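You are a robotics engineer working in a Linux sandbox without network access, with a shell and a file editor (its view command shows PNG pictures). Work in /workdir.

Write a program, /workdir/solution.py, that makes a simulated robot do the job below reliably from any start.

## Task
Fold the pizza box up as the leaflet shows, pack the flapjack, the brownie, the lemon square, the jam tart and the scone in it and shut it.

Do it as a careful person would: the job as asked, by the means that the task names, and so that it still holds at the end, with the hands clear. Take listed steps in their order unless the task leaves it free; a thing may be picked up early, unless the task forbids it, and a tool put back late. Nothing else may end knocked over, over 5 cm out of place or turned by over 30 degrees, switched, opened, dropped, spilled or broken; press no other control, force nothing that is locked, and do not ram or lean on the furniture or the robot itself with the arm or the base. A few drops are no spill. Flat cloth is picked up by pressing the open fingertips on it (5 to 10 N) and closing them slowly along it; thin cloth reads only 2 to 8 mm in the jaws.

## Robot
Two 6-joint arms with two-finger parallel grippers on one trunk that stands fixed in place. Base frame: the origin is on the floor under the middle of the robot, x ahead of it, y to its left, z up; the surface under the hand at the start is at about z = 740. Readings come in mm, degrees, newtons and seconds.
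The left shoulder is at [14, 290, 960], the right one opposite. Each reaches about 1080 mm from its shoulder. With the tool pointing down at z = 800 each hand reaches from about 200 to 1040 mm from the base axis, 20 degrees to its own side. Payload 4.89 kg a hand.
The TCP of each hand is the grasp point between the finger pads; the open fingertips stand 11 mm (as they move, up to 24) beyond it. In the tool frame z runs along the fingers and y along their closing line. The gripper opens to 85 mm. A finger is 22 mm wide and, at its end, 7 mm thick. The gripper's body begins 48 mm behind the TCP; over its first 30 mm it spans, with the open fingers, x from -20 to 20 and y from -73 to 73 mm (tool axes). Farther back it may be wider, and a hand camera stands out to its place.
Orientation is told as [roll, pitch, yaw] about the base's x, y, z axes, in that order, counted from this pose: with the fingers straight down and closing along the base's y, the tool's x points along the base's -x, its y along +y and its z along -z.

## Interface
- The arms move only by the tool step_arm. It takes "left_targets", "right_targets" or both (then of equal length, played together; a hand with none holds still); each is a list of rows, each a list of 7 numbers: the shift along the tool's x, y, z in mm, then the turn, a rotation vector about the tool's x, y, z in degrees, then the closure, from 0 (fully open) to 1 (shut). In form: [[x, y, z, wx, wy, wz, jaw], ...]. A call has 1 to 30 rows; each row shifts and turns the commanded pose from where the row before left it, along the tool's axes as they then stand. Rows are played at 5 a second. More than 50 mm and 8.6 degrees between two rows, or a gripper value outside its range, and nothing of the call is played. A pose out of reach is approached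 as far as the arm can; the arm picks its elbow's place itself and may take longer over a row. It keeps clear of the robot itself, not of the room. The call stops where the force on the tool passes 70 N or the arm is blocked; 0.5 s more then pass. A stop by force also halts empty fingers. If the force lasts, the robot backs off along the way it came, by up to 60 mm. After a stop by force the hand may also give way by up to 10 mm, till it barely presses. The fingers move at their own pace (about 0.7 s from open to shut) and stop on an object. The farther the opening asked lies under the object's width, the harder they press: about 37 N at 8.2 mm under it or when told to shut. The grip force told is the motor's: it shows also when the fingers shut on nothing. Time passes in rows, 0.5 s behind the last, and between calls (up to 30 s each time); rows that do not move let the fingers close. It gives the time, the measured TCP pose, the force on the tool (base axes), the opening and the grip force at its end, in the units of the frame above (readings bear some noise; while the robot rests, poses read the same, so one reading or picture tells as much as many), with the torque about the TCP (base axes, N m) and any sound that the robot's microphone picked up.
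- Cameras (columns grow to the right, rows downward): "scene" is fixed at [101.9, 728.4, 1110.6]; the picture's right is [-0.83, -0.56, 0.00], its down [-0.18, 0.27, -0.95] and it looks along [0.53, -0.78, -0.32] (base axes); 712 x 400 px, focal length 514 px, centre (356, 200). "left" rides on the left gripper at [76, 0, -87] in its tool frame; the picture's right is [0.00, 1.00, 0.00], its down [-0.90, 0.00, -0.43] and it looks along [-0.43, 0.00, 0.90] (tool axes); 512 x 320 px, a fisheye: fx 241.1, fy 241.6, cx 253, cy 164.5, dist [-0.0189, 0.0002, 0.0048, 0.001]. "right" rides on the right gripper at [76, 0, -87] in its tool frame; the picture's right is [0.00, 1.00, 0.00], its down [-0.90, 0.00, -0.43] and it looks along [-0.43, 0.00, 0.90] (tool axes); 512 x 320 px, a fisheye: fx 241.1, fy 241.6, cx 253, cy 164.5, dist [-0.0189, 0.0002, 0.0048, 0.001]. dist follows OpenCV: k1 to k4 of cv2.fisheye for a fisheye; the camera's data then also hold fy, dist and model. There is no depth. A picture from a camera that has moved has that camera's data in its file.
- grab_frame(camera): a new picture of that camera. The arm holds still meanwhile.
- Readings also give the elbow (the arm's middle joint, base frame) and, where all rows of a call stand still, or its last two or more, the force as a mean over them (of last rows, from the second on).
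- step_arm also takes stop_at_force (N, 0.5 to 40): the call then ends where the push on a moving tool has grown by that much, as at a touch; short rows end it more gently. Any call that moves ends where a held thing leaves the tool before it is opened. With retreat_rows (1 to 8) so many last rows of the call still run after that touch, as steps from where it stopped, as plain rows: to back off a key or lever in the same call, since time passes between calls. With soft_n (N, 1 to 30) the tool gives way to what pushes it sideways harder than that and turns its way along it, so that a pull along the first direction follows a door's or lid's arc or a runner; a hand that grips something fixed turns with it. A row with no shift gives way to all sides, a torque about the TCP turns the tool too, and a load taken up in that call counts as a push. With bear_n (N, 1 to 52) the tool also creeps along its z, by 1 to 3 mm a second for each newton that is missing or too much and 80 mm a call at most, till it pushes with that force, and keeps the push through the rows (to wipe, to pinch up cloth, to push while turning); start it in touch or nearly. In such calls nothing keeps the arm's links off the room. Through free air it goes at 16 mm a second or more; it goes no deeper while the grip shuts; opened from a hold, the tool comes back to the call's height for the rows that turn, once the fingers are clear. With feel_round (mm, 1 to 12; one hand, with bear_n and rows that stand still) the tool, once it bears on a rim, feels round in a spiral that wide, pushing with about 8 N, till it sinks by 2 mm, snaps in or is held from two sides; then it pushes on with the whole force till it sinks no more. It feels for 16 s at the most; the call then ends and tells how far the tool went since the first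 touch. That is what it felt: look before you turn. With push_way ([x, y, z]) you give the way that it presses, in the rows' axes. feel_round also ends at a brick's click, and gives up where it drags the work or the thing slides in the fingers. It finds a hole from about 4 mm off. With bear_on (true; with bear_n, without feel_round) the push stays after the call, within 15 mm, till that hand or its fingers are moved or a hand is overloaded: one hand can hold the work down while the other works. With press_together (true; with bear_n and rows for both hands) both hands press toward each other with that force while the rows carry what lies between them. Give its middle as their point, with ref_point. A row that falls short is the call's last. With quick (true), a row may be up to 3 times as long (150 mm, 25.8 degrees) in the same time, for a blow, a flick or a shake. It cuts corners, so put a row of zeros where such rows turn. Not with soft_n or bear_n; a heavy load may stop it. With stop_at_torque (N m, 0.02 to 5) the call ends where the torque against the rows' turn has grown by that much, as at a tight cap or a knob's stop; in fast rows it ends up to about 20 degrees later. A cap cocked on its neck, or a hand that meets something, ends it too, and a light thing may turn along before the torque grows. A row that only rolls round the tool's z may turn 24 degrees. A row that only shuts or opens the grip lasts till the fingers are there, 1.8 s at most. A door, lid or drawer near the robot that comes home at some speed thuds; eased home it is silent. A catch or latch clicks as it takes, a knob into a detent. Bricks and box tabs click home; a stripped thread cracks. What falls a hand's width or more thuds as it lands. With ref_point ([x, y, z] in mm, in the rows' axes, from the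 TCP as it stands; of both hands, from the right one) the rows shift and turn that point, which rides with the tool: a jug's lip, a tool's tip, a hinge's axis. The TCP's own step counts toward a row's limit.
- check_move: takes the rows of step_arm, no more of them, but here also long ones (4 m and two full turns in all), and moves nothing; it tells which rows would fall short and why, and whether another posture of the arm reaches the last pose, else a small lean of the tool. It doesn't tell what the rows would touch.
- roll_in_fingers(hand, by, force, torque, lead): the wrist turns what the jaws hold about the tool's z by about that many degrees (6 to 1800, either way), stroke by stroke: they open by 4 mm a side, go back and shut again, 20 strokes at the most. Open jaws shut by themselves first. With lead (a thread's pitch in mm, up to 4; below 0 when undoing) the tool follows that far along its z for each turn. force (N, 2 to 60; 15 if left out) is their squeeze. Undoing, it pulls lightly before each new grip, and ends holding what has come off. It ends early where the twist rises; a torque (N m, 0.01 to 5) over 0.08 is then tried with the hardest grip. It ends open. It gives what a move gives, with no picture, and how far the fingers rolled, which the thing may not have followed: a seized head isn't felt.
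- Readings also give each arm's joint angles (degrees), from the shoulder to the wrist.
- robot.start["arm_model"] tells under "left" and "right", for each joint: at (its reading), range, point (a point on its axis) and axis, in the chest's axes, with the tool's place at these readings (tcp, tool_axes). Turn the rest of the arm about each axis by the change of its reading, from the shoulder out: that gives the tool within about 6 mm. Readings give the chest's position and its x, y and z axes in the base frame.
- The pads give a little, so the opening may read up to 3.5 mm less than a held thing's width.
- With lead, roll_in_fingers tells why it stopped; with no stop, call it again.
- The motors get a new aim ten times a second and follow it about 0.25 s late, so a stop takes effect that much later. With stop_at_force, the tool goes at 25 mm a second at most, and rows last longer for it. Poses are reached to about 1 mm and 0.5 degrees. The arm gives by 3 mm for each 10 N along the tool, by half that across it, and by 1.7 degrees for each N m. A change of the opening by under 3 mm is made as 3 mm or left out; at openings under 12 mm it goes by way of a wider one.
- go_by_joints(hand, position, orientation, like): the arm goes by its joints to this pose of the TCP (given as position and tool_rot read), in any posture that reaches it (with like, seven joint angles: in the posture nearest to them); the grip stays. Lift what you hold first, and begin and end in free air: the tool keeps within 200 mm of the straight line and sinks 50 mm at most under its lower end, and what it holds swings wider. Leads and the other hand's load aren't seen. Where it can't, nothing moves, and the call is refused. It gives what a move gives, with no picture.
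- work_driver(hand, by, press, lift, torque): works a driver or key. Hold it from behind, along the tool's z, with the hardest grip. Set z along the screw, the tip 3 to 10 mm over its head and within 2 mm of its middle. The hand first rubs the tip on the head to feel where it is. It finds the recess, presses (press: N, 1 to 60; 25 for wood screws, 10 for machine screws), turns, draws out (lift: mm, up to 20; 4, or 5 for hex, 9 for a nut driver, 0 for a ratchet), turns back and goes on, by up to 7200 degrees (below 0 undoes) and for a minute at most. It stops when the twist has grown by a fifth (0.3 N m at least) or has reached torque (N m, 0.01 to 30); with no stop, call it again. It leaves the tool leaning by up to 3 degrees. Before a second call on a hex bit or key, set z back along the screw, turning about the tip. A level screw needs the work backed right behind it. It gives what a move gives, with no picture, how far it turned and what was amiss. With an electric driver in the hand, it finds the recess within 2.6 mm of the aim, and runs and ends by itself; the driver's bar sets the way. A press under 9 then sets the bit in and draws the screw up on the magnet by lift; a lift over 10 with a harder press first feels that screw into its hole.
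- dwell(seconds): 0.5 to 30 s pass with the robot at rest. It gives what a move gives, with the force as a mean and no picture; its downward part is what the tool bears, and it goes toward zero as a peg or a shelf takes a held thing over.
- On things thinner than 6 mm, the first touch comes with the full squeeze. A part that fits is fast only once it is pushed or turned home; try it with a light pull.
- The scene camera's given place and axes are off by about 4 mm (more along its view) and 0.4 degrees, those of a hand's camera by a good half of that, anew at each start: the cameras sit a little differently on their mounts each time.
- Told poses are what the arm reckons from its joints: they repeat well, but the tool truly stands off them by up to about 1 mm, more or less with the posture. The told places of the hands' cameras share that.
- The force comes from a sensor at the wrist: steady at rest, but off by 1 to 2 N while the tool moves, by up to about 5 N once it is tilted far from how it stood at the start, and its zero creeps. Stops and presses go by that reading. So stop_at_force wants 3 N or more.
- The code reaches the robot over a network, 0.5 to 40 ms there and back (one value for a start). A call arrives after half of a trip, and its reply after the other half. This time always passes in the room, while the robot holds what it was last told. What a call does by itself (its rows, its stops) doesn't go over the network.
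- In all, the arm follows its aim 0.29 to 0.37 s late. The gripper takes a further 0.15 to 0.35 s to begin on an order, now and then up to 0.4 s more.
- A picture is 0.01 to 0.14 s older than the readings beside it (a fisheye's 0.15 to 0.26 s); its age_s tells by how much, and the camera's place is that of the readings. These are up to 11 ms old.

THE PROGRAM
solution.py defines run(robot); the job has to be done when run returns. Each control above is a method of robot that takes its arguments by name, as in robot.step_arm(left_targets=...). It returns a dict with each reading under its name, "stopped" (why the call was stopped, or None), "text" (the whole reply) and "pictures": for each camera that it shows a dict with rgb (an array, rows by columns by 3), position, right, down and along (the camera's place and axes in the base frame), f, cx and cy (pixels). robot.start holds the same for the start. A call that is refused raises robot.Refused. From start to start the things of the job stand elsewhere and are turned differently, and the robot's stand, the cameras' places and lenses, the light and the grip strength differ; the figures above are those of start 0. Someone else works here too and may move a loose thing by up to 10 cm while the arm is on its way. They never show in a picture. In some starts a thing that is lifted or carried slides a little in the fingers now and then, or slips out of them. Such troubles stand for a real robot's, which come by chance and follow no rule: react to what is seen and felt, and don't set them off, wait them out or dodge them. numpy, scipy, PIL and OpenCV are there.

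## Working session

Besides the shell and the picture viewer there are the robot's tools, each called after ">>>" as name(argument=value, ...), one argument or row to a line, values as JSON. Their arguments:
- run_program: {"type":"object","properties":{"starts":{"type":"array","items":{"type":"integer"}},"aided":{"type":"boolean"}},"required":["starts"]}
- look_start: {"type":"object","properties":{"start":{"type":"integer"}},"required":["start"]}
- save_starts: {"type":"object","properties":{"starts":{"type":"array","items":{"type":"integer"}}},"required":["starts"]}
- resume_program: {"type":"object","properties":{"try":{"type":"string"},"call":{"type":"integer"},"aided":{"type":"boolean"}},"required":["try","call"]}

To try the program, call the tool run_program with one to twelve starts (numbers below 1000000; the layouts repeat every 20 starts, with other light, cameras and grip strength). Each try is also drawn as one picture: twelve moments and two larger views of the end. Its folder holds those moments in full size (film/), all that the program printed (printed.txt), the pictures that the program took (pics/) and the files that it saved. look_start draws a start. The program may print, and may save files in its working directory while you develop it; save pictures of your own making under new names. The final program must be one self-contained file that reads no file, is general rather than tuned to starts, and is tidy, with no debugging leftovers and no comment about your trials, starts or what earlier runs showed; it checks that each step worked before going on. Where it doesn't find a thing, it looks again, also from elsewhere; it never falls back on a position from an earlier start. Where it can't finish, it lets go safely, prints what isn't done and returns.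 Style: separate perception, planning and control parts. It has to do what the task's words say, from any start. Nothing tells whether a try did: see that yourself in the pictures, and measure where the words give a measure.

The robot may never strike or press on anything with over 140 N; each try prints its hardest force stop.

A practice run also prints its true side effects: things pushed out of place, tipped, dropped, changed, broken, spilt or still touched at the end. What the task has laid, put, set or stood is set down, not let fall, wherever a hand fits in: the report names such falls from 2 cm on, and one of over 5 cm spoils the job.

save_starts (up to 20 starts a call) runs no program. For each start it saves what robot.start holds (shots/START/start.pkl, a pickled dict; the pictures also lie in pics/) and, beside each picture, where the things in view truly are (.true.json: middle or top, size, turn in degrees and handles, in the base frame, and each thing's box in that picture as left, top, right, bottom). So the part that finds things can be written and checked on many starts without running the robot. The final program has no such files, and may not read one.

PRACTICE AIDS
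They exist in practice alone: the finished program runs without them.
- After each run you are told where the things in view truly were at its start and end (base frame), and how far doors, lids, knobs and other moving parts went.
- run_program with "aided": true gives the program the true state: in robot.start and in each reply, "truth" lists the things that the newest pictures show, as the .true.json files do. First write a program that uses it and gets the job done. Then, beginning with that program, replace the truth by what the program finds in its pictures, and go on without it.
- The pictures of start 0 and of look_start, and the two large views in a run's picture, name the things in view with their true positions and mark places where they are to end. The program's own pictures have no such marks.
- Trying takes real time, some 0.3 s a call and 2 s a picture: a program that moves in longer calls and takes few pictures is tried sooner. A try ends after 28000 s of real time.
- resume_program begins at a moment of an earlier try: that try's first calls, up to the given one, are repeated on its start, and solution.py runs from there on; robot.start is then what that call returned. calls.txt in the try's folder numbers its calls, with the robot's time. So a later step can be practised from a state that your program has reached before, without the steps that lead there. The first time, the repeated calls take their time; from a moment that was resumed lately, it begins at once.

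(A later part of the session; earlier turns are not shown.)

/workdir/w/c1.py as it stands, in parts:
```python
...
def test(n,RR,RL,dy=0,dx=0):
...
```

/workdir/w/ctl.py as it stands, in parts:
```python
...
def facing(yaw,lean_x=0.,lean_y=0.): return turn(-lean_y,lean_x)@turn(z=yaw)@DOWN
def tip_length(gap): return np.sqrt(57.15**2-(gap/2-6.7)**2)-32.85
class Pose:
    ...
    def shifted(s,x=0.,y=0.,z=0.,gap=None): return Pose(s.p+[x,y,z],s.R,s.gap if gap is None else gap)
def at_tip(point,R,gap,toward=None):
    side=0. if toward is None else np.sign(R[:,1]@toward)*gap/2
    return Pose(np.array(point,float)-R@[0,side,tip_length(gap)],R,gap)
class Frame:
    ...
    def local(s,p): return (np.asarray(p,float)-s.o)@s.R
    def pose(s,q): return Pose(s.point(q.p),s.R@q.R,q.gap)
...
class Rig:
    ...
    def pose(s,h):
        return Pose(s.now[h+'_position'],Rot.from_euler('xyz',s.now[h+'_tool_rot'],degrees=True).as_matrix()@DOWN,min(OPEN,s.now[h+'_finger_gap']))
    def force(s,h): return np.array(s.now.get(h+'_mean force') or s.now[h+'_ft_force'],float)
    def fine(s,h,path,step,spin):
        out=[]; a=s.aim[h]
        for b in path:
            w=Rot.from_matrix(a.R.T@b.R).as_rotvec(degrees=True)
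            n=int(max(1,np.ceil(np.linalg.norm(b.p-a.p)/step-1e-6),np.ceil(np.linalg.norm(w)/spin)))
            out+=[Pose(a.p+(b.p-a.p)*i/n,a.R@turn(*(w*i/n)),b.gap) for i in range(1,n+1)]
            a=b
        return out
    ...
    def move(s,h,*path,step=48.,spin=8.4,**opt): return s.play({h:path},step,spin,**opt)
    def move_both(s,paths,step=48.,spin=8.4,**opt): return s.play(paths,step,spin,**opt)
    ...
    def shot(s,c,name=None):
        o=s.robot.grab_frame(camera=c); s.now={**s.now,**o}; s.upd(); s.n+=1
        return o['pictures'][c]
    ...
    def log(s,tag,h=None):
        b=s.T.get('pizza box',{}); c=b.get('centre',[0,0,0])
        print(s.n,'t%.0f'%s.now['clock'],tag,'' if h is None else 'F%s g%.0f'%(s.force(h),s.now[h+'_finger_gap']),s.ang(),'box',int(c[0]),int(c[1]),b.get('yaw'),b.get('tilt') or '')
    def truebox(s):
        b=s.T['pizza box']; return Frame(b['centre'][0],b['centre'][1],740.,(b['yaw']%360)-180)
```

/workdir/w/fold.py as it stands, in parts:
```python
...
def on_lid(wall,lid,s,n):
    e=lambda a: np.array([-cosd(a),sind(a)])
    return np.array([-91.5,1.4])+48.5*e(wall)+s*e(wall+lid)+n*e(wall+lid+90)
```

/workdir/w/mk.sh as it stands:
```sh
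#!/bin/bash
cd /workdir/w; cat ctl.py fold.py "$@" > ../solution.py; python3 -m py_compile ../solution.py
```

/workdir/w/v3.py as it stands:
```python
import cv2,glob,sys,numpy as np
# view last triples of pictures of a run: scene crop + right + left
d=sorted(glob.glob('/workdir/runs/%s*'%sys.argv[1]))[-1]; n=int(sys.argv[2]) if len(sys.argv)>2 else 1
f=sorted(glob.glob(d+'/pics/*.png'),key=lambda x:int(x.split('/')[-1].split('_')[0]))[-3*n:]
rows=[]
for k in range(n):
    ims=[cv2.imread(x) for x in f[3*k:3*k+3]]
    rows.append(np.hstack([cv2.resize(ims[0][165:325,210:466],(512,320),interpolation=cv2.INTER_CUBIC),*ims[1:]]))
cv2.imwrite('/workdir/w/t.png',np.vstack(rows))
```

>>> resume_program(
  try="048_start14",
  call=164,
  aided=true,
)

```text
start 14: the program ran to its end; ended at 351 s after 37 calls; force stops 0; side effects: none; picture: runs/049_start14/film.png
truly, at the start (base frame, mm): pizza box middle [445.0, 200.0, 741.0], turned -180.0 degrees; flapjack middle [381.0, -394.0, 753.0], turned 111.0 degrees; pizza box inside top [445.0, 198.0, 743.0], turned -180.0 degrees; brownie middle [395.0, -324.0, 754.0], turned 117.0 degrees; lemon square middle [463.0, -345.0, 754.0], turned 123.0 degrees; jam tart middle [478.0, -276.0, 753.0], turned 129.0 degrees; scone middle [546.0, -296.0, 754.0], turned 135.0 degrees; box leaflet middle [730.0, 49.0, 873.0], turned -89.0 degrees; pizza box left back ear middle [555.0, 85.0, 741.0], turned to 0.0 degrees (shut 90.0, open 0.0); pizza box left side middle [556.0, 200.0, 741.0], turned to 0.0 degrees (shut 90.0, open 0.0); pizza box back wall middle [445.0, 84.0, 741.0], turned to -0.0 degrees (shut 90.0, open 0.0); pizza box left lid wing middle [546.0, -30.0, 741.0], turned to 0.0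 degrees (shut 90.0, open 0.0); cake tray middle [450.0, -322.0, 746.0], turned -59.0 degrees; pizza box lid middle [445.0, -26.0, 741.0], turned to 0.0 degrees (shut 90.0, open 0.0); pizza box left front ear middle [555.0, 317.0, 741.0], turned to -0.0 degrees (shut 90.0, open 0.0); pizza box right back ear middle [335.0, 85.0, 741.0], turned to 0.0 degrees (shut 90.0, open 0.0)
truly, at the end (base frame, mm): pizza box middle [455.0, 203.0, 741.0], turned -178.0 degrees; flapjack middle [381.0, -394.0, 753.0], turned 111.0 degrees; pizza box inside top [455.0, 201.0, 743.0], turned -178.0 degrees; brownie middle [395.0, -324.0, 754.0], turned 117.0 degrees; lemon square middle [464.0, -345.0, 754.0], turned 123.0 degrees; jam tart middle [479.0, -276.0, 753.0], turned 129.0 degrees; scone middle [546.0, -296.0, 754.0], turned 135.0 degrees; cake tray middle [450.0, -322.0, 746.0], turned -59.0 degrees; pizza box wall top middle [452.0, 291.0, 789.0], turned to 93.6 degrees (shut 90.0, open 0.0); pizza box front wall middle [452.0, 295.0, 766.0], turned to 89.4 degrees (shut 90.0, open 0.0); pizza box lid flap middle [462.0, -11.0, 918.0], turned to 103.1 degrees (shut 90.0, open 0.0); pizza box right side middle [368.0, 200.0, 766.0], turned to 90.3 degrees (shut 90.0, open 0.0); pizza box left side middle [541.0, 206.0, 766.0], turned to 90.5 degrees (shut 90.0, open 0.0); pizza box lid middle [461.0, 22.0, 841.0], turned to 14.9 degrees (shut 90.0, open 0.0); pizza box left lid wing middle [556.0, 34.0, 852.0], turned to 45.0 degrees (shut 90.0, open 0.0); pizza box right back ear middle [398.0, 115.0, 765.0], turned to 94.8 degrees (shut 90.0, open 0.0)
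truly, parts that move: pizza box left back ear turns from 90 (shut) to 0 (open) degrees: 0 at the start, 0 to 92.1 on the way, 92.1 at the end; pizza box left side turns from 90 (shut) to 0 (open) degrees: 0 at the start, 0 to 90.6 on the way, 90.5 at the end; pizza box back wall turns from 90 (shut) to 0 (open) degrees: -0 at the start, -0.2 to 90.6 on the way, 38.7 at the end; pizza box left lid wing turns from 90 (shut) to 0 (open) degrees: 0 at the start, 0 to 90.9 on the way, 45 at the end; pizza box lid turns from 90 (shut) to 0 (open) degrees: 0 at the start, 0 to 36.3 on the way, 14.9 at the end; pizza box left front ear turns from 90 (shut) to 0 (open) degrees: -0 at the start, -0 to -0 on the way, -0 at the end; pizza box right back ear turns from 90 (shut) to 0 (open) degrees: 0 at the start, 0 to 94.8 on the way, 94.8 at the end; pizza box right lid wing turns from 90 (shut) to 0 (open) degrees: 46 at the start, 45.9 to 46 on the way, 45.9 at the end
== lid
3 t278 hold F[-5.2 -3.8 30.8] g0 FW=90 LBE=92 LLW=45 FAR=91 LF=103 RBE=95 RLW=46 NEAR=90 WT=90 box 454 202 -178.0 
4 t281 grip F[-0.5  1.7  1. ] g3 LF=101 WT=95 box 454 202 -178.0 
5 t284 lift F[ 2.  -7.2  5.7] g3 BW=42 L=16 LF=108 box 454 202 -178.0 1
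6 t287 rest F[-0.6 -2.2  1.9] g40 BW=12 L=1 LF=103 box 455 202 -178.0 
8 t296 up F[ 1.6  0.9 -2. ] g0 BW=91 L=36 box 455 202 -178.0 1
11 t296 seen  IW=85 box 455 202 -178.0 1
12 t299 rest F[ 0.8  2.1 -2.9] g0 L=15 box 455 202 -178.0 
17 t303 seen  WT=94 box 455 203 -178.0 
== cakes
flapjack ask 36.0 gap 36.0 grip 0.0 [-0.3  0.   0.2]
   lifted 36.0 0.1 [-0.3 -0.2 -0.3] {'name': 'flapjack', 'centre': [381.0, -394.0, 753.0], 'size': [36.0, 50.0, 18.0], 'yaw': 111.0, 'tilt': 0, 'foot_top_z': [744.0, 762.0]}
brownie ask 41.0 gap 41.0 grip 1.3 [-0.1 -0.1  0.3]
   lifted 41.0 0.7 [-0.3 -0.  -0.4] {'name': 'brownie', 'centre': [395.0, -324.0, 769.0], 'size': [42.0, 42.0, 20.0], 'yaw': 117.0, 'tilt': 0, 'foot_top_z': [759.0, 779.0]}
lemon square ask 38.0 gap 36.4 grip 2.7 [0.1 0.2 0.4]
   lifted 36.4 1.8 [-0.3 -0.  -0.4] {'name': 'lemon square', 'centre': [464.0, -345.0, 768.0], 'size': [40.0, 42.0, 20.0], 'yaw': 123.0, 'tilt': 0, 'foot_top_z': [759.0, 778.0]}
jam tart ask 43.0 gap 40.7 grip 3.3 [-0.2 -0.1  1.3]
   lifted 40.7 2.6 [-0.1  0.2 -0.5] {'name': 'jam tart', 'centre': [478.0, -276.0, 768.0], 'size': [46.0, 46.0, 19.0], 'yaw': 129.0, 'tilt': 0, 'foot_top_z': [759.0, 778.0]}
scone ask 40.5 gap 41.0 grip 1.7 [-0.1  0.   1.1]
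   lifted 41.0 2.2 [-0.1 -0.  -0.5] {'name': 'scone', 'centre': [546.0, -296.0, 769.0], 'size': [45.0, 45.0, 20.0], 'yaw': 135.0, 'tilt': 0, 'foot_top_z': [759.0, 779.0]}
```

```bash
cd /workdir/w
sed -i '/^for name,RR,RL in/,$d' c1.py; cat >> c1.py <<'E'
for name,RR,RL in [('179,-17,-20',facing(179,-17,-20),facing(0,17,0)),('179,-17,-30',facing(179,-17,-30),facing(0,17,0)),('0,-17,-20',facing(0,-17,-20),facing(0,17,0)),('0,-17,-30',facing(0,-17,-30),facing(0,17,0))]:
    print(name)
    for n in (0,1,3,4,9,15,18): print('  ',n,test(n,RR,RL))
E
python3 c1.py; python3 v3.py 049 2
```

```text
179,-17,-20
   0 
   1 
   3 
   4 
   9 
   15 
   18 
179,-17,-30
   0 
   1 
   3 
   4 radius -4 right
   9 
   15 
   18 
0,-17,-20
   0 
   1 
   3 
   4 
   9 
   15 
   18 
0,-17,-30
   0 
   1 
   3 
   4 radius -4 right
   9 
   15 
   18 
```

View /workdir/w/t.png

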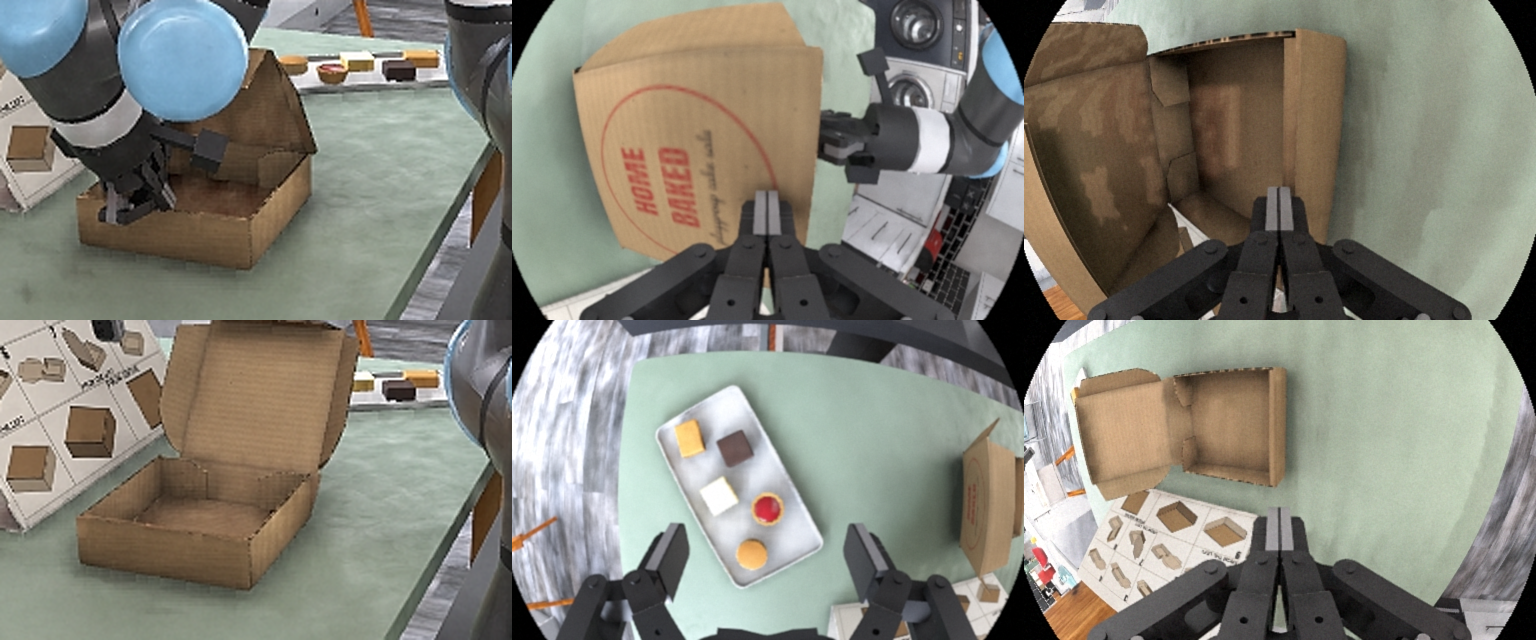

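```bash
cd /workdir/w; cat > e14.py <<'E'
def stage(t): print('==',t)
def run(robot):
    rig=Rig(robot)
    try: work(rig)
    except Trouble as e: print('TROUBLE',e); rig.log('end')
def pack(rig):
    h='right'; box=rig.truebox()
    for name,xy,yaw2 in (('flapjack',(0,-3),90),('brownie',(47,29),0),('lemon square',(-47,29),0),('jam tart',(47,-35),0),('scone',(-47,-35),0)):
        t=rig.T[name]; w=t['size'][0]; yaw=(t['yaw']+90+90)%180-90; R=facing(yaw); c=np.array([*t['centre'][:2],747.]); s=w-4.5
        q=at_tip(c,R,w); g=lambda gap,z=0:Pose(q.p+[0,0,z],R,gap)
        rig.move(h,g(w+12,250),g(w+12,60),g(w+12,25),g(w+12,10),g(w+12),g(w+12),*[g(s)]*4)
        d=box.pose(at_tip([*xy,6.],facing(yaw2),w)); D=lambda gap,z=0:Pose(d.p+[0,0,z],d.R,gap)
        rig.move(h,g(s,15),g(s,250),D(s,250),D(s,60),D(s,25),D(s,10),D(s,3),D(s),D(s)); print(name,rig.now['right_finger_gap'],rig.now['right_grip_force'],rig.force(h))
        rig.move(h,*[D(w+5)]*3,D(w+5,25),D(w+5,250)); print(box.local(rig.T[name]['centre']),rig.T[name]['yaw'])
    rig.shot('scene'); rig.shot('right'); rig.shot('left'); rig.log('seen')
RR=facing(0,-17,-20); RL=facing(0,17,0)
def close(rig):
    box=rig.truebox()
    def P(side,R,wall,lid,x,s=135,n=22): return box.pose(Pose(np.array([side*x,*on_lid(wall,lid,s,n)])-R@[side*11,0,tip_length(0)],R,0))
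    def both(path,z=0,**k): rig.move_both({'left':[P(1,RL,*p).shifted(z=z) for p in path],'right':[P(-1,RR,*p).shifted(z=z) for p in path]},**k)
    w,l=rig.T['back wall']['now'],rig.T['lid']['now']
    rig.move('right',box.pose(at_tip([-130,-200,250],RR,0)))
    both([(w,l,128)],110); both([(w,l,128,135,18)]); rig.log('beside')
    for x in (105,92,82,76): both([(w,l,x,135,18)]*2); rig.log('squeeze %d %s'%(x,rig.force('left')),'right')
    rig.shot('scene'); rig.shot('right'); rig.shot('left'); rig.log('seen')
    last=(w,l)
    for p in [(50,20),(65,26),(80,33),(88,42),(88,55),(86,66),(85,76),(85,83)]:
        both([(*((np.array(last)+p)/2),74),(*p,74)],step=12); last=p; rig.log('to %d %d %s'%(*p,rig.force('left')),'right')
    rig.shot('scene'); rig.shot('right'); rig.shot('left'); rig.log('seen')
    both([(*last,84),(*last,100),(*last,100)]); rig.log('free'); both([(*last,100)]*15); rig.log('wait')
    rig.shot('scene'); rig.shot('right'); rig.shot('left'); rig.log('seen')
def work(rig):
    rig.aim['left'].gap=0; rig.aim['right'].gap=OPEN
    stage('pack'); pack(rig); stage('close'); close(rig)
E
./mk.sh e14.py
```

```text
(no output)
```

>>> resume_program(
  try="049_start14",
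  call=180,
  aided=true,
)

```text
start 14: the program ran to its end; ended at 406 s after 47 calls; force stops 0; side effects: bake box right dust is still touched; bake box left dust is still touched; brownie was let fall 3 cm into its place; picture: runs/050_start14/film.png
truly, at the start (base frame, mm): pizza box middle [445.0, 200.0, 741.0], turned -180.0 degrees; flapjack middle [381.0, -394.0, 753.0], turned 111.0 degrees; pizza box inside top [445.0, 198.0, 743.0], turned -180.0 degrees; brownie middle [395.0, -324.0, 754.0], turned 117.0 degrees; lemon square middle [463.0, -345.0, 754.0], turned 123.0 degrees; jam tart middle [478.0, -276.0, 753.0], turned 129.0 degrees; scone middle [546.0, -296.0, 754.0], turned 135.0 degrees; box leaflet middle [730.0, 49.0, 873.0], turned -89.0 degrees; pizza box left back ear middle [555.0, 85.0, 741.0], turned to 0.0 degrees (shut 90.0, open 0.0); pizza box left side middle [556.0, 200.0, 741.0], turned to 0.0 degrees (shut 90.0, open 0.0); pizza box back wall middle [445.0, 84.0, 741.0], turned to -0.0 degrees (shut 90.0, open 0.0); pizza box left lid wing middle [546.0, -30.0, 741.0], turned to 0.0 degrees (shut 90.0, open 0.0); cake tray middle [450.0, -322.0, 746.0], turned -59.0 degrees; pizza box lid middle [445.0, -26.0, 741.0], turned to 0.0 degrees (shut 90.0, open 0.0); pizza box left front ear middle [555.0, 317.0, 741.0], turned to -0.0 degrees (shut 90.0, open 0.0); pizza box right back ear middle [335.0, 85.0, 741.0], turned to 0.0 degrees (shut 90.0, open 0.0)
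truly, at the end (base frame, mm): pizza box middle [444.0, 213.0, 741.0], turned 179.0 degrees; pizza box inside top [444.0, 212.0, 743.0], turned 179.0 degrees; brownie middle [381.0, -328.0, 754.0], turned 112.0 degrees; pizza box right lid wing middle [343.0, 214.0, 794.0], turned to -12.8 degrees (shut 90.0, open 0.0); pizza box left lid wing middle [544.0, 212.0, 793.0], turned to -12.1 degrees (shut 90.0, open 0.0); pizza box right side middle [357.0, 214.0, 766.0], turned to 88.8 degrees (shut 90.0, open 0.0); pizza box left side middle [531.0, 212.0, 766.0], turned to 88.8 degrees (shut 90.0, open 0.0); pizza box left front ear middle [502.0, 301.0, 766.0], turned to 89.9 degrees (shut 90.0, open 0.0); pizza box lid middle [444.0, 209.0, 789.0], turned to 88.6 degrees (shut 90.0, open 0.0); pizza box wall top middle [444.0, 302.0, 790.0], turned to 85.2 degrees (shut 90.0, open 0.0); pizza box lid flap middle [444.0, 292.0, 770.0], turned to 102.5 degrees (shut 90.0, open 0.0); pizza box inner wall middle [444.0, 298.0, 766.0], turned to 93.9 degrees (shut 90.0, open 0.0); pizza box front wall middle [444.0, 305.0, 766.0], turned to 89.5 degrees (shut 90.0, open 0.0); pizza box back wall middle [443.0, 122.0, 766.0], turned to 91.4 degrees (shut 90.0, open 0.0); box leaflet middle [730.0, 49.0, 873.0], turned -89.0 degrees
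truly, parts that move: pizza box left back ear turns from 90 (shut) to 0 (open) degrees: 0 at the start, 0 to 92.1 on the way, 92 at the end; pizza box left side turns from 90 (shut) to 0 (open) degrees: 0 at the start, 0 to 90.6 on the way, 88.8 at the end; pizza box back wall turns from 90 (shut) to 0 (open) degrees: -0 at the start, -0.1 to 91.4 on the way, 91.4 at the end; pizza box left lid wing turns from 90 (shut) to 0 (open) degrees: 0 at the start, -12.6 to 48.4 on the way, -12.1 at the end; pizza box lid turns from 90 (shut) to 0 (open) degrees: 0 at the start, 0 to 88.6 on the way, 88.6 at the end; pizza box left front ear turns from 90 (shut) to 0 (open) degrees: -0 at the start, -0 to 89.9 on the way, 89.9 at the end; pizza box right back ear turns from 90 (shut) to 0 (open) degrees: 0 at the start, 0 to 115.7 on the way, 113.5 at the end; pizza box lid flap turns from 90 (shut) to 0 (open) degrees: 102.9 at the start, 101.4 to 107.6 on the way, 102.5 at the end
== pack
  NOTE 1 ['stopped in row 16 (right hand): the held thing left the tool; the commanded pose is now the measured one']
flapjack 31.7 0.9 [-0.6 -0.3  1.2]
[-0.1 -2.  12. ] -178.0
  NOTE 6 ['stopped in row 5 (right hand): the held thing left the tool; the commanded pose is now the measured one']
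brownie 38.2 0.0 [-0.4 -0.4  0.5]
[ -92.5 -528.1   14. ] 112.0
  NOTE 9 ['stopped in row 25 (right hand): the held thing left the tool; the commanded pose is now the measured one']
lemon square 36.4 2.2 [-0.3  0.1  2.1]
[-47.   28.7  13. ] 92.0
jam tart 42.1 1.9 [-0.3  0.1  0.4]
[ 46.8 -34.7  12. ] 92.0
scone 41.0 2.0 [0.1 0.1 0.5]
[-47.3 -35.4  13. ] 91.0
21 t378 seen  BW=39 FW=89 IW=86 LBE=92 LLW=45 FAR=90 L=15 LF=103 RBE=95 RLW=46 NEAR=90 WT=94 box 455 203 -178.0 
== close
24 t385 beside   box 455 203 -178.0 
25 t386 squeeze 105 [ 0.2 -0.1 -0.4] F[ 0.4  0.2 -1.8] g0 LLW=46 RLW=47 box 454 202 -178.0 
26 t387 squeeze 92 [0.3 0.2 0.2] F[-0.2  0.3 -1.7] g0 BW=44 LLW=48 box 454 202 -179.0 
27 t388 squeeze 82 [ 0.5  0.2 -0.5] F[ 0.5  0.1 -1.5] g0 BW=47 LLW=47 L=16 RLW=46 box 454 202 -179.0 
28 t389 squeeze 76 [ 1.4 -0.1 -0.4] F[-0.9  0.7 -0.9] g0  box 453 202 -179.0 
31 t389 seen   box 453 202 -179.0 
32 t390 to 50 20 [-0.3  0.3 -0.2] F[ 1.   0.  -1.8] g0 BW=61 LLW=46 L=19 box 450 202 -179.0 
33 t392 to 65 26 [ 0.2 -0.3  0.3] F[ 0.6 -0.5 -1.9] g0 BW=76 L=23 box 448 204 -180.0 
34 t395 to 80 33 [-0.2  0.1  0.5] F[ 0.5  0.1 -1.4] g0 BW=90 L=29 box 445 208 -180.0 
35 t397 to 88 42 [ 0.1 -0.3  0.3] F[ 0.4 -0.8 -0.9] g0 LFE=90 L=47 RFE=90 box 444 213 179.0 
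36 t398 to 88 55 [0.4 0.2 0.6] F[ 0.7 -0.2  1. ] g0 LLW=26 FAR=89 L=60 RBE=114 RLW=26 NEAR=89 box 443 213 179.0 
37 t399 to 86 66 [ 0.2 -0.6  1.1] F[-0.3  0.5  1.3] g0 LLW=13 L=70 RLW=13 box 443 213 179.0 
38 t400 to 85 76 [-0.3 -0.3  4.7] F[ 0.5  0.4 -1.4] g0 LLW=-4 L=82 RBE=116 RLW=-4 box 443 213 179.0 
39 t401 to 85 83 [-5.4  1.3 14.8] F[ 1.1 -0.4  5.2] g0 LLW=-13 L=89 RBE=114 RLW=-17 WT=86 box 444 213 180.0 
42 t401 seen  BW=91 IW=93 box 444 213 180.0 
43 t402 free  IW=94 LLW=-11 RLW=-12 WT=86 box 444 213 179.0 
44 t406 wait  LLW=-12 box 444 213 179.0 
47 t406 seen   box 444 213 179.0
```

```bash
cd /workdir/w
cat > e15.py <<'E'
def stage(t): print('==',t)
def run(robot):
    rig=Rig(robot)
    try: work(rig)
    except Trouble as e: print('TROUBLE',e); rig.log('end')
def work(rig):
    rig.aim['left'].gap=0; rig.aim['right'].gap=50
    box=rig.truebox(); stage('close')
    def P(side,wall,lid,x,n=22,s=122):
        R=facing(0,17*side,np.interp(wall+lid,[60,150],[15,-20 if side<0 else 0]))
        return box.pose(Pose(np.array([side*x,*on_lid(wall,lid,s,n)])-R@[side*11,0,tip_length(0)],R,0))
    def both(path,z=0,**k): rig.move_both({'left':[P(1,*p).shifted(z=z) for p in path],'right':[P(-1,*p).shifted(z=z) for p in path]},**k)
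    w,l=rig.T['back wall']['now'],rig.T['lid']['now']
    rig.move('right',box.pose(at_tip([-130,-200,250],facing(0,-17),0)))
    both([(w,l,122,10)],110); both([(w,l,122,10)]); rig.log('beside')
    for x in (100,90,82,75): both([(w,l,x,np.interp(x,[82,104],[21,10]))]*2,step=12); rig.log('squeeze %d %s'%(x,rig.force('left')),'right')
    rig.shot('scene'); rig.shot('right'); rig.shot('left'); rig.log('seen')
    last=(w,l)
    for p in [(50,20),(65,26),(80,33),(88,42),(88,55),(86,66),(85,76)]:
        both([(*((np.array(last)+p)/2),74),(*p,74)],step=12); last=p; rig.log('to %d %d %s'%(*p,rig.force('left')),'right')
    rig.shot('scene'); rig.shot('right'); rig.shot('left'); rig.log('seen')
    both([(*last,84),(*last,100),(*last,100)]); rig.log('free'); both([(*last,100)]*15); rig.log('wait')
    rig.shot('scene'); rig.shot('right'); rig.shot('left'); rig.log('seen')
E
./mk.sh e15.py; python3 fake.py 0 1 4 9 18
```

```text
Traceback (most recent call last):
  File "/workdir/w/fake.py", line 42, in <module>
    with contextlib.redirect_stdout(io.StringIO()): ns['run'](f)
                                                    ~~~~~~~~~^^^
  File "<string>", line 159, in run
  File "<string>", line 168, in work
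KeyError: 'back wall'
```

>>> resume_program(
  try="050_start14",
  call=201,
  aided=true,
)

```text
start 14: the program crashed; ended at 375 s after 0 calls; force stops 2, the hardest at 138 N; side effects: none; picture: runs/051_start14/film.png
truly, at the start (base frame, mm): pizza box middle [445.0, 200.0, 741.0], turned -180.0 degrees; flapjack middle [381.0, -394.0, 753.0], turned 111.0 degrees; pizza box inside top [445.0, 198.0, 743.0], turned -180.0 degrees; brownie middle [395.0, -324.0, 754.0], turned 117.0 degrees; lemon square middle [463.0, -345.0, 754.0], turned 123.0 degrees; jam tart middle [478.0, -276.0, 753.0], turned 129.0 degrees; scone middle [546.0, -296.0, 754.0], turned 135.0 degrees; box leaflet middle [730.0, 49.0, 873.0], turned -89.0 degrees; pizza box left back ear middle [555.0, 85.0, 741.0], turned to 0.0 degrees (shut 90.0, open 0.0); pizza box left side middle [556.0, 200.0, 741.0], turned to 0.0 degrees (shut 90.0, open 0.0); pizza box back wall middle [445.0, 84.0, 741.0], turned to -0.0 degrees (shut 90.0, open 0.0); pizza box left lid wing middle [546.0, -30.0, 741.0], turned to 0.0 degrees (shut 90.0, open 0.0); cake tray middle [450.0, -322.0, 746.0], turned -59.0 degrees; pizza box lid middle [445.0, -26.0, 741.0], turned to 0.0 degrees (shut 90.0, open 0.0); pizza box left front ear middle [555.0, 317.0, 741.0], turned to -0.0 degrees (shut 90.0, open 0.0); pizza box right back ear middle [335.0, 85.0, 741.0], turned to 0.0 degrees (shut 90.0, open 0.0)
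truly, at the end (base frame, mm): pizza box middle [484.0, 66.0, 741.0], turned 164.0 degrees; flapjack middle [480.0, 79.0, 752.0], turned 166.0 degrees; pizza box inside top [484.0, 64.0, 743.0], turned 164.0 degrees; brownie middle [555.0, 340.0, 750.0], turned 76.0 degrees; lemon square middle [463.0, -344.0, 754.0], turned 123.0 degrees; jam tart middle [476.0, -276.0, 753.0], turned 130.0 degrees; scone middle [546.0, -295.0, 754.0], turned 135.0 degrees; pizza box wall top middle [508.0, 151.0, 789.0], turned to 93.6 degrees (shut 90.0, open 0.0); pizza box front wall middle [509.0, 155.0, 766.0], turned to 89.4 degrees (shut 90.0, open 0.0); pizza box right side middle [401.0, 89.0, 766.0], turned to 90.3 degrees (shut 90.0, open 0.0); pizza box left side middle [567.0, 43.0, 766.0], turned to 90.5 degrees (shut 90.0, open 0.0); box leaflet middle [730.0, 49.0, 873.0], turned -89.0 degrees; pizza box right back ear middle [404.0, -1.0, 765.0], turned to 94.2 degrees (shut 90.0, open 0.0); pizza box left back ear middle [518.0, -34.0, 765.0], turned to 91.5 degrees (shut 90.0, open 0.0)
truly, parts that move: pizza box left back ear turns from 90 (shut) to 0 (open) degrees: 0 at the start, 0 to 92.1 on the way, 91.5 at the end; pizza box left side turns from 90 (shut) to 0 (open) degrees: 0 at the start, 0 to 90.5 on the way, 90.5 at the end; pizza box back wall turns from 90 (shut) to 0 (open) degrees: -0 at the start, -0 to 38.7 on the way, 0 at the end; pizza box left lid wing turns from 90 (shut) to 0 (open) degrees: 0 at the start, 0 to 45 on the way, 33.7 at the end; pizza box lid turns from 90 (shut) to 0 (open) degrees: 0 at the start, 0 to 14.9 on the way, 8.9 at the end; pizza box left front ear turns from 90 (shut) to 0 (open) degrees: -0 at the start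, -0 to -0 on the way, -0 at the end; pizza box right back ear turns from 90 (shut) to 0 (open) degrees: 0 at the start, 0 to 94.8 on the way, 94.2 at the end; pizza box wall top turns from 90 (shut) to 0 (open) degrees: 93.6 at the start, 93.6 to 93.6 on the way, 93.6 at the end
== close
Traceback (most recent call last):
  File "solution.py", line 159, in run
    try: work(rig)
         ~~~~^^^^^
  File "solution.py", line 168, in work
    w,l=rig.T['back wall']['now'],rig.T['lid']['now']
        ~~~~~^^^^^^^^^^^^^
KeyError: 'back wall'
```

```bash
cd /workdir/w
sed -i "s/w,l=rig.T\['back wall'\]\['now'\],rig.T\['lid'\]\['now'\]/w,l=39,15/; s/rig.aim\['right'\].gap=50/rig.aim['right'].gap=OPEN/; s/rig.move('right',box.pose(at_tip(\[-130,-200,250\],facing(0,-17),0)))/rig.move('right',box.pose(at_tip([-130,-400,270],facing(0,-17),0)),box.pose(at_tip([-130,-200,270],facing(0,-17),0)))/" e15.py; ./mk.sh e15.py; python3 fake.py 0 1 4 9 18
```

```text
time 23
close | radius -68 right s4 | arms 1 elbow/w3 s18
```

>>> resume_program(
  try="049_start14",
  call=180,
  aided=true,
)

```text
start 14: the program ran to its end; ended at 331 s after 25 calls; force stops 0; side effects: none; picture: runs/052_start14/film.png
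truly, at the start (base frame, mm): pizza box middle [445.0, 200.0, 741.0], turned -180.0 degrees; flapjack middle [381.0, -394.0, 753.0], turned 111.0 degrees; pizza box inside top [445.0, 198.0, 743.0], turned -180.0 degrees; brownie middle [395.0, -324.0, 754.0], turned 117.0 degrees; lemon square middle [463.0, -345.0, 754.0], turned 123.0 degrees; jam tart middle [478.0, -276.0, 753.0], turned 129.0 degrees; scone middle [546.0, -296.0, 754.0], turned 135.0 degrees; box leaflet middle [730.0, 49.0, 873.0], turned -89.0 degrees; pizza box left back ear middle [555.0, 85.0, 741.0], turned to 0.0 degrees (shut 90.0, open 0.0); pizza box left side middle [556.0, 200.0, 741.0], turned to 0.0 degrees (shut 90.0, open 0.0); pizza box back wall middle [445.0, 84.0, 741.0], turned to -0.0 degrees (shut 90.0, open 0.0); pizza box left lid wing middle [546.0, -30.0, 741.0], turned to 0.0 degrees (shut 90.0, open 0.0); cake tray middle [450.0, -322.0, 746.0], turned -59.0 degrees; pizza box lid middle [445.0, -26.0, 741.0], turned to 0.0 degrees (shut 90.0, open 0.0); pizza box left front ear middle [555.0, 317.0, 741.0], turned to -0.0 degrees (shut 90.0, open 0.0); pizza box right back ear middle [335.0, 85.0, 741.0], turned to 0.0 degrees (shut 90.0, open 0.0)
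truly, at the end (base frame, mm): pizza box middle [449.0, 477.0, 741.0], turned -178.0 degrees; flapjack middle [381.0, -394.0, 753.0], turned 111.0 degrees; pizza box inside top [449.0, 475.0, 743.0], turned -178.0 degrees; brownie middle [395.0, -324.0, 754.0], turned 117.0 degrees; scone middle [546.0, -296.0, 754.0], turned 135.0 degrees; pizza box left lid wing middle [543.0, 301.0, 847.0], turned to 67.2 degrees (shut 90.0, open 0.0); pizza box right lid wing middle [362.0, 295.0, 846.0], turned to 60.6 degrees (shut 90.0, open 0.0); pizza box lid middle [454.0, 287.0, 833.0], turned to 13.8 degrees (shut 90.0, open 0.0); pizza box lid flap middle [455.0, 247.0, 907.0], turned to 103.0 degrees (shut 90.0, open 0.0); pizza box left back ear middle [510.0, 391.0, 765.0], turned to 91.6 degrees (shut 90.0, open 0.0); pizza box right back ear middle [392.0, 389.0, 765.0], turned to 94.2 degrees (shut 90.0, open 0.0); pizza box back wall middle [452.0, 365.0, 755.0], turned to 34.2 degrees (shut 90.0, open 0.0); box leaflet middle [730.0, 49.0, 873.0], turned -89.0 degrees; pizza box left side middle [535.0, 479.0, 766.0], turned to 90.5 degrees (shut 90.0, open 0.0); pizza box right side middle [362.0, 474.0, 766.0], turned to 90.3 degrees (shut 90.0, open 0.0); pizza box left front ear middle [503.0, 567.0, 765.0], turned to 89.6 degrees (shut 90.0, open 0.0)
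truly, parts that move: pizza box left back ear turns from 90 (shut) to 0 (open) degrees: 0 at the start, 0 to 92.1 on the way, 91.6 at the end; pizza box left side turns from 90 (shut) to 0 (open) degrees: 0 at the start, 0 to 90.5 on the way, 90.5 at the end; pizza box back wall turns from 90 (shut) to 0 (open) degrees: -0 at the start, -0 to 40.3 on the way, 34.2 at the end; pizza box left lid wing turns from 90 (shut) to 0 (open) degrees: 0 at the start, 0 to 115.4 on the way, 67.2 at the end; pizza box lid turns from 90 (shut) to 0 (open) degrees: 0 at the start, 0 to 15 on the way, 13.8 at the end; pizza box left front ear turns from 90 (shut) to 0 (open) degrees: -0 at the start, -0 to 89.6 on the way, 89.6 at the end; pizza box right back ear turns from 90 (shut) to 0 (open) degrees: 0 at the start, 0 to 94.8 on the way, 94.2 at the end; pizza box wall top turns from 90 (shut) to 0 (open) degrees: 93.6 at the start, 93.6 to 93.6 on the way, 93.6 at the end
== close
3 t312 beside  BW=39 FW=89 IW=86 LBE=92 LLW=45 FAR=90 L=15 LF=103 RBE=95 RLW=46 NEAR=90 WT=94 box 455 203 -178.0 
4 t313 squeeze 100 [ 1.9  0.1 -0.3] F[-2.1 -1.9  0.6] g0 BW=38 LLW=56 RLW=57 box 455 203 -178.0 
5 t314 squeeze 90 [ 3.8 -0.3 -0.8] F[-4.5 -2.2  0.5] g0 LLW=74 RLW=74 box 455 203 -178.0 
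6 t315 squeeze 82 [ 6.3  0.2 -0.4] F[-7.3 -1.8  0.5] g0 LLW=90 RLW=90 box 456 204 -178.0 
7 t316 squeeze 75 [ 7.  -0.3 -0.4] F[-7.7 -2.5  0.7] g0 LLW=109 RLW=104 box 458 204 -179.0 
10 t316 seen   box 458 204 -179.0 
11 t318 to 50 20 [ 6.4 -0.6 -0.4] F[-7.1 -2.3  0.3] g0 BW=39 LLW=113 RLW=107 box 457 235 -178.0 4
12 t319 to 65 26 [4.6 0.1 0.4] F[-5.6 -1.3 -0.1] g0 RLW=106 box 456 285 -178.0 5
13 t321 to 80 33 [ 4.7  0.2 -0.3] F[-5.  -1.5 -0.6] g0 BW=40 box 454 348 -178.0 1
14 t323 to 88 42 [ 5.3  0.1 -0.2] F[-5.5 -1.2  0.9] g0 BW=30 LLW=115 box 452 407 -178.0 
15 t324 to 88 55 [4.1 0.1 0.8] F[-3.8 -0.1 -1.3] g0 RLW=102 box 451 443 -179.0 10
16 t325 to 86 66 [4.  0.1 0.6] F[-4.3  0.  -2. ] g0  box 452 458 -179.0 17
17 t326 to 85 76 [4.1 0.5 0.8] F[-4.   0.3 -1.6] g0 RLW=100 box 452 468 -179.0 24
20 t326 seen   box 452 468 -179.0 24
21 t327 free  BW=34 LLW=67 L=14 RLW=61 box 449 477 -178.0 
22 t331 wait   box 449 477 -178.0 
25 t331 seen  LFE=90 box 449 477 -178.0
```

```bash
cd /workdir/w
cat > q1.py <<'E'
import numpy as np
e=lambda a: np.array([-np.cos(np.radians(a)),np.sin(np.radians(a))])
def cross(a,b): return a[1]*b[0]-a[0]*b[1]   # positive = closing
def margin(bw,l,rb,rl,pl,W,My=250,tau=30,s=122,n=22,mu=.45):
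    A=np.array([-91.5,1.4]); B=A+48.5*e(bw); C=B+s*e(bw+l)+n*e(bw+l+90); G=B+95*e(bw+l)+8*e(bw+l+90)
    Mb=My*np.clip((bw-rb)/(90-rb),-1,1); Ml=My*np.clip((l-rl)/(pl-rl),-1,1)
    g=np.array([0,-.22])
    J=np.array([[(C-A)[1],-(C-A)[0]],[(C-B)[1],-(C-B)[0]]])
    F=np.linalg.solve(J,[Mb+tau-cross(G-A,g),Ml+tau-cross(G-B,g)])
    ear=np.array([-89,48.])-B; se,ne=ear@e(bw+l),ear@e(bw+l+90)
    hit=se>7 and ne<41.5*np.sqrt(max(0,1-(max(0,52-se)/45)**2))+2
    return mu*(W-F[1])-abs(F[0]),F,hit
for rb,rl,pl in ((45,16,36),(45,30,62),(45,45,88)):
    print('rest',rb,rl); print('  L\\BW',*['%9d'%b for b in range(40,91,10)])
    for l in range(rl-1,91,6):
        print('%5d '%l,*['%5.1f/%-2.0f%s'%(m,np.linalg.norm(F),'x' if h else ' ') for m,F,h in (margin(b,l,rb,rl,pl,2.1) for b in range(40,91,10))])
E
python3 q1.py
```

```text
rest 45 16
  L\BW        40        50        60        70        80        90
   15    0.7/1    -0.2/2    -1.3/5    -3.1/7    -6.0/10   -9.5/13 
   21    0.5/5     0.8/3     0.3/1    -1.0/2    -2.8/4    -5.2/6  
   27    1.0/7     1.7/5     1.7/4     1.0/2    -0.2/1    -1.8/3  
   33    1.9/9     2.8/8     3.1/6     2.9/5     2.1/3     1.0/2  
   39    2.7/10    3.6/8     3.9/7     2.9/5     2.3/4     2.2/3  
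   45    3.3/9     3.9/7     3.3/6     2.4/5     2.0/4     2.1/3  
   51    3.8/8     3.7/7     2.7/5 x   2.0/4 x   1.8/3     2.0/2  
   57    4.2/7     3.0/6 x   2.1/5 x   1.7/4 x   1.6/3     2.0/2  
   63    3.5/7     2.4/6 x   1.7/5 x   1.4/4 x   1.5/3 x   1.9/2  
   69    2.8/6 x   1.8/5 x   1.3/4 x   1.2/3 x   1.4/3 x   1.9/2  
   75    2.1/6 x   1.3/5 x   1.0/4 x   1.0/3 x   1.3/2 x   1.9/2  
   81    1.4/6 x   0.8/5 x   0.6/4 x   0.8/3 x   1.2/2 x   1.9/2  
   87    0.8/6 x   0.4/5 x   0.3/4 x   0.6/3 x   1.2/2 x   1.9/2  
rest 45 30
  L\BW        40        50        60        70        80        90
   29    0.9/1     0.2/1    -1.0/3    -2.7/5    -4.9/7    -7.2/8  
   35    1.2/2     0.8/1    -0.1/1    -1.5/3    -3.2/4    -5.1/6  
   41    1.7/4     1.5/2     0.8/1    -0.3/1    -1.7/2    -3.2/4  
   47    2.3/5     2.2/3     1.7/2     0.8/1    -0.3/1    -1.5/2  
   53    3.1/6     2.8/4     2.2/3 x   2.0/2 x   1.0/2    -0.1/2  
   59    3.8/7     2.7/5 x   2.0/4 x   1.7/3 x   1.8/2 x   1.3/2  
   65    3.2/7 x   2.2/6 x   1.6/5 x   1.3/4 x   1.5/3 x   1.9/2  
   71    2.5/6 x   1.7/5 x   1.2/4 x   1.1/3 x   1.4/3 x   1.9/2  
   77    1.9/6 x   1.2/5 x   0.8/4 x   0.9/3 x   1.3/2 x   1.9/2  
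   83    1.2/6 x   0.7/5 x   0.5/4 x   0.7/3 x   1.2/2 x   1.9/2  
   89    0.6/6 x   0.2/5 x   0.2/4 x   0.6/3 x   1.1/2 x   1.9/2  
rest 45 45
  L\BW        40        50        60        70        80        90
   44    1.0/1     0.2/1    -1.0/2    -2.6/4    -4.3/5    -6.0/6  
   50    1.4/1     0.7/0    -0.4/1    -1.7/3 x  -3.1/4    -4.6/5  
   56    1.9/2     1.3/1     0.3/1 x  -0.8/2 x  -2.1/3    -3.4/4  
   62    2.1/3     1.7/2 x   1.1/1 x   0.0/1 x  -1.1/2 x  -2.2/3  
   68    2.1/4 x   1.6/3 x   1.6/2 x   0.8/1 x  -0.2/2 x  -1.1/2  
   74    1.8/4 x   1.4/3 x   1.4/2 x   1.7/2 x   0.7/2 x  -0.2/2  
   80    1.4/5 x   1.0/4 x   1.0/3 x   1.3/2 x   1.6/2 x   0.8/2  
   86    0.9/6 x   0.5/4 x   0.5/4 x   0.8/3 x   1.3/2 x   1.6/2  
```

```bash
cd /workdir/w
sed -i "s/\[60,150\],\[15/[110,155],[15/; s/for p in \[(50,20).*/for p in [(40,26),(44,34),(55,40),(70,45),(82,50),(88,57),(86,68),(85,77)]:/; s/,74)/,77)/g; s/(100,90,82,75)/(100,88,77)/; s/rig.log('squeeze %d %s'%(x,rig.force('left')),'right')/rig.log('squeeze')/" e15.py; sed -i "0,/rig.shot('scene'); rig.shot('right'); rig.shot('left'); rig.log('seen')/{/rig.shot('scene'); rig.shot('right'); rig.shot('left'); rig.log('seen')/d}" e15.py; ./mk.sh e15.py; tail -12 e15.py
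```

```text
        return box.pose(Pose(np.array([side*x,*on_lid(wall,lid,s,n)])-R@[side*11,0,tip_length(0)],R,0))
    def both(path,z=0,**k): rig.move_both({'left':[P(1,*p).shifted(z=z) for p in path],'right':[P(-1,*p).shifted(z=z) for p in path]},**k)
    w,l=39,15
    rig.move('right',box.pose(at_tip([-130,-400,270],facing(0,-17),0)),box.pose(at_tip([-130,-200,270],facing(0,-17),0)))
    both([(w,l,122,10)],110); both([(w,l,122,10)]); rig.log('beside')
    for x in (100,88,77): both([(w,l,x,np.interp(x,[82,104],[21,10]))]*2,step=12); rig.log('squeeze')
    last=(w,l)
    for p in [(40,26),(44,34),(55,40),(70,45),(82,50),(88,57),(86,68),(85,77)]:
        both([(*((np.array(last)+p)/2),77),(*p,77)],step=12); last=p; rig.log('to %d %d %s'%(*p,rig.force('left')),'right')
    rig.shot('scene'); rig.shot('right'); rig.shot('left'); rig.log('seen')
    both([(*last,84),(*last,100),(*last,100)]); rig.log('free'); both([(*last,100)]*15); rig.log('wait')
    rig.shot('scene'); rig.shot('right'); rig.shot('left'); rig.log('seen')
```

>>> resume_program(
  try="049_start14",
  call=180,
  aided=true,
)

```text
start 14: the program ran to its end; ended at 331 s after 22 calls; force stops 0; side effects: none; picture: runs/053_start14/film.png
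truly, at the start (base frame, mm): pizza box middle [445.0, 200.0, 741.0], turned -180.0 degrees; flapjack middle [381.0, -394.0, 753.0], turned 111.0 degrees; pizza box inside top [445.0, 198.0, 743.0], turned -180.0 degrees; brownie middle [395.0, -324.0, 754.0], turned 117.0 degrees; lemon square middle [463.0, -345.0, 754.0], turned 123.0 degrees; jam tart middle [478.0, -276.0, 753.0], turned 129.0 degrees; scone middle [546.0, -296.0, 754.0], turned 135.0 degrees; box leaflet middle [730.0, 49.0, 873.0], turned -89.0 degrees; pizza box left back ear middle [555.0, 85.0, 741.0], turned to 0.0 degrees (shut 90.0, open 0.0); pizza box left side middle [556.0, 200.0, 741.0], turned to 0.0 degrees (shut 90.0, open 0.0); pizza box back wall middle [445.0, 84.0, 741.0], turned to -0.0 degrees (shut 90.0, open 0.0); pizza box left lid wing middle [546.0, -30.0, 741.0], turned to 0.0 degrees (shut 90.0, open 0.0); cake tray middle [450.0, -322.0, 746.0], turned -59.0 degrees; pizza box lid middle [445.0, -26.0, 741.0], turned to 0.0 degrees (shut 90.0, open 0.0); pizza box left front ear middle [555.0, 317.0, 741.0], turned to -0.0 degrees (shut 90.0, open 0.0); pizza box right back ear middle [335.0, 85.0, 741.0], turned to 0.0 degrees (shut 90.0, open 0.0)
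truly, at the end (base frame, mm): pizza box middle [446.0, 477.0, 741.0], turned -178.0 degrees; flapjack middle [381.0, -394.0, 753.0], turned 111.0 degrees; pizza box inside top [446.0, 475.0, 743.0], turned -178.0 degrees; brownie middle [395.0, -324.0, 754.0], turned 117.0 degrees; scone middle [546.0, -296.0, 754.0], turned 135.0 degrees; pizza box left lid wing middle [543.0, 300.0, 846.0], turned to 61.4 degrees (shut 90.0, open 0.0); pizza box right lid wing middle [360.0, 294.0, 845.0], turned to 57.6 degrees (shut 90.0, open 0.0); pizza box lid middle [452.0, 287.0, 832.0], turned to 13.6 degrees (shut 90.0, open 0.0); pizza box lid flap middle [454.0, 246.0, 905.0], turned to 103.0 degrees (shut 90.0, open 0.0); pizza box left back ear middle [508.0, 392.0, 765.0], turned to 91.6 degrees (shut 90.0, open 0.0); pizza box right back ear middle [390.0, 389.0, 765.0], turned to 94.3 degrees (shut 90.0, open 0.0); pizza box back wall middle [450.0, 365.0, 755.0], turned to 33.8 degrees (shut 90.0, open 0.0); box leaflet middle [730.0, 49.0, 873.0], turned -89.0 degrees; pizza box left side middle [532.0, 480.0, 766.0], turned to 90.5 degrees (shut 90.0, open 0.0); pizza box right side middle [360.0, 474.0, 766.0], turned to 90.3 degrees (shut 90.0, open 0.0); pizza box left front ear middle [500.0, 567.0, 765.0], turned to 89.6 degrees (shut 90.0, open 0.0)
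truly, parts that move: pizza box left back ear turns from 90 (shut) to 0 (open) degrees: 0 at the start, 0 to 92.1 on the way, 91.6 at the end; pizza box left side turns from 90 (shut) to 0 (open) degrees: 0 at the start, 0 to 90.5 on the way, 90.5 at the end; pizza box back wall turns from 90 (shut) to 0 (open) degrees: -0 at the start, -0 to 41.7 on the way, 33.8 at the end; pizza box left lid wing turns from 90 (shut) to 0 (open) degrees: 0 at the start, 0 to 106 on the way, 61.4 at the end; pizza box lid turns from 90 (shut) to 0 (open) degrees: 0 at the start, 0 to 14.9 on the way, 13.6 at the end; pizza box left front ear turns from 90 (shut) to 0 (open) degrees: -0 at the start, -0 to 89.6 on the way, 89.6 at the end; pizza box right back ear turns from 90 (shut) to 0 (open) degrees: 0 at the start, 0 to 94.8 on the way, 94.3 at the end; pizza box wall top turns from 90 (shut) to 0 (open) degrees: 93.6 at the start, 93.6 to 93.6 on the way, 93.6 at the end
== close
3 t312 beside  BW=39 FW=89 IW=86 LBE=92 LLW=45 FAR=90 L=15 LF=103 RBE=95 RLW=46 NEAR=90 WT=94 box 455 203 -178.0 
4 t313 squeeze  BW=38 LLW=56 RLW=57 box 454 203 -178.0 
5 t314 squeeze  LLW=78 RLW=78 box 454 203 -178.0 
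6 t315 squeeze  LLW=103 RLW=101 box 457 204 -178.0 
7 t317 to 40 26 [ 5.4 -0.3 -0.5] F[-5.9 -2.5  0.6] g0 BW=39 box 455 224 -178.0 2
8 t318 to 44 34 [ 5.9 -0.3 -0.6] F[-6.5 -2.5  0.5] g0  box 455 248 -178.0 3
9 t320 to 55 40 [ 4.8 -0.3 -0.5] F[-4.9 -2.9  0.9] g0 BW=40 box 454 289 -178.0 3
10 t321 to 70 45 [ 4.5  0.2 -0.5] F[-5.1 -3.1  1.9] g0 BW=42 box 452 342 -178.0 
11 t323 to 82 50 [4.8 0.1 0. ] F[-5.9 -2.3  0.8] g0 BW=30 LLW=104 box 450 409 -178.0 1
12 t324 to 88 57 [ 6.  -0.1  0. ] F[-5.6 -0.7  0. ] g0 L=14 RLW=99 box 448 448 -178.0 10
13 t325 to 86 68 [5.  1.1 0.1] F[-5.1 -0.5 -0.6] g0 BW=29 box 448 462 -178.0 17
14 t326 to 85 77 [4.3 0.7 0.3] F[-3.9 -0.5 -0.8] g0 LLW=106 RLW=97 box 447 469 -178.0 24
17 t326 seen   box 447 469 -178.0 24
18 t328 free  BW=34 LLW=61 RLW=58 box 446 477 -178.0 
19 t331 wait   box 446 477 -178.0 
22 t331 seen  LFE=90 box 446 477 -178.0
```

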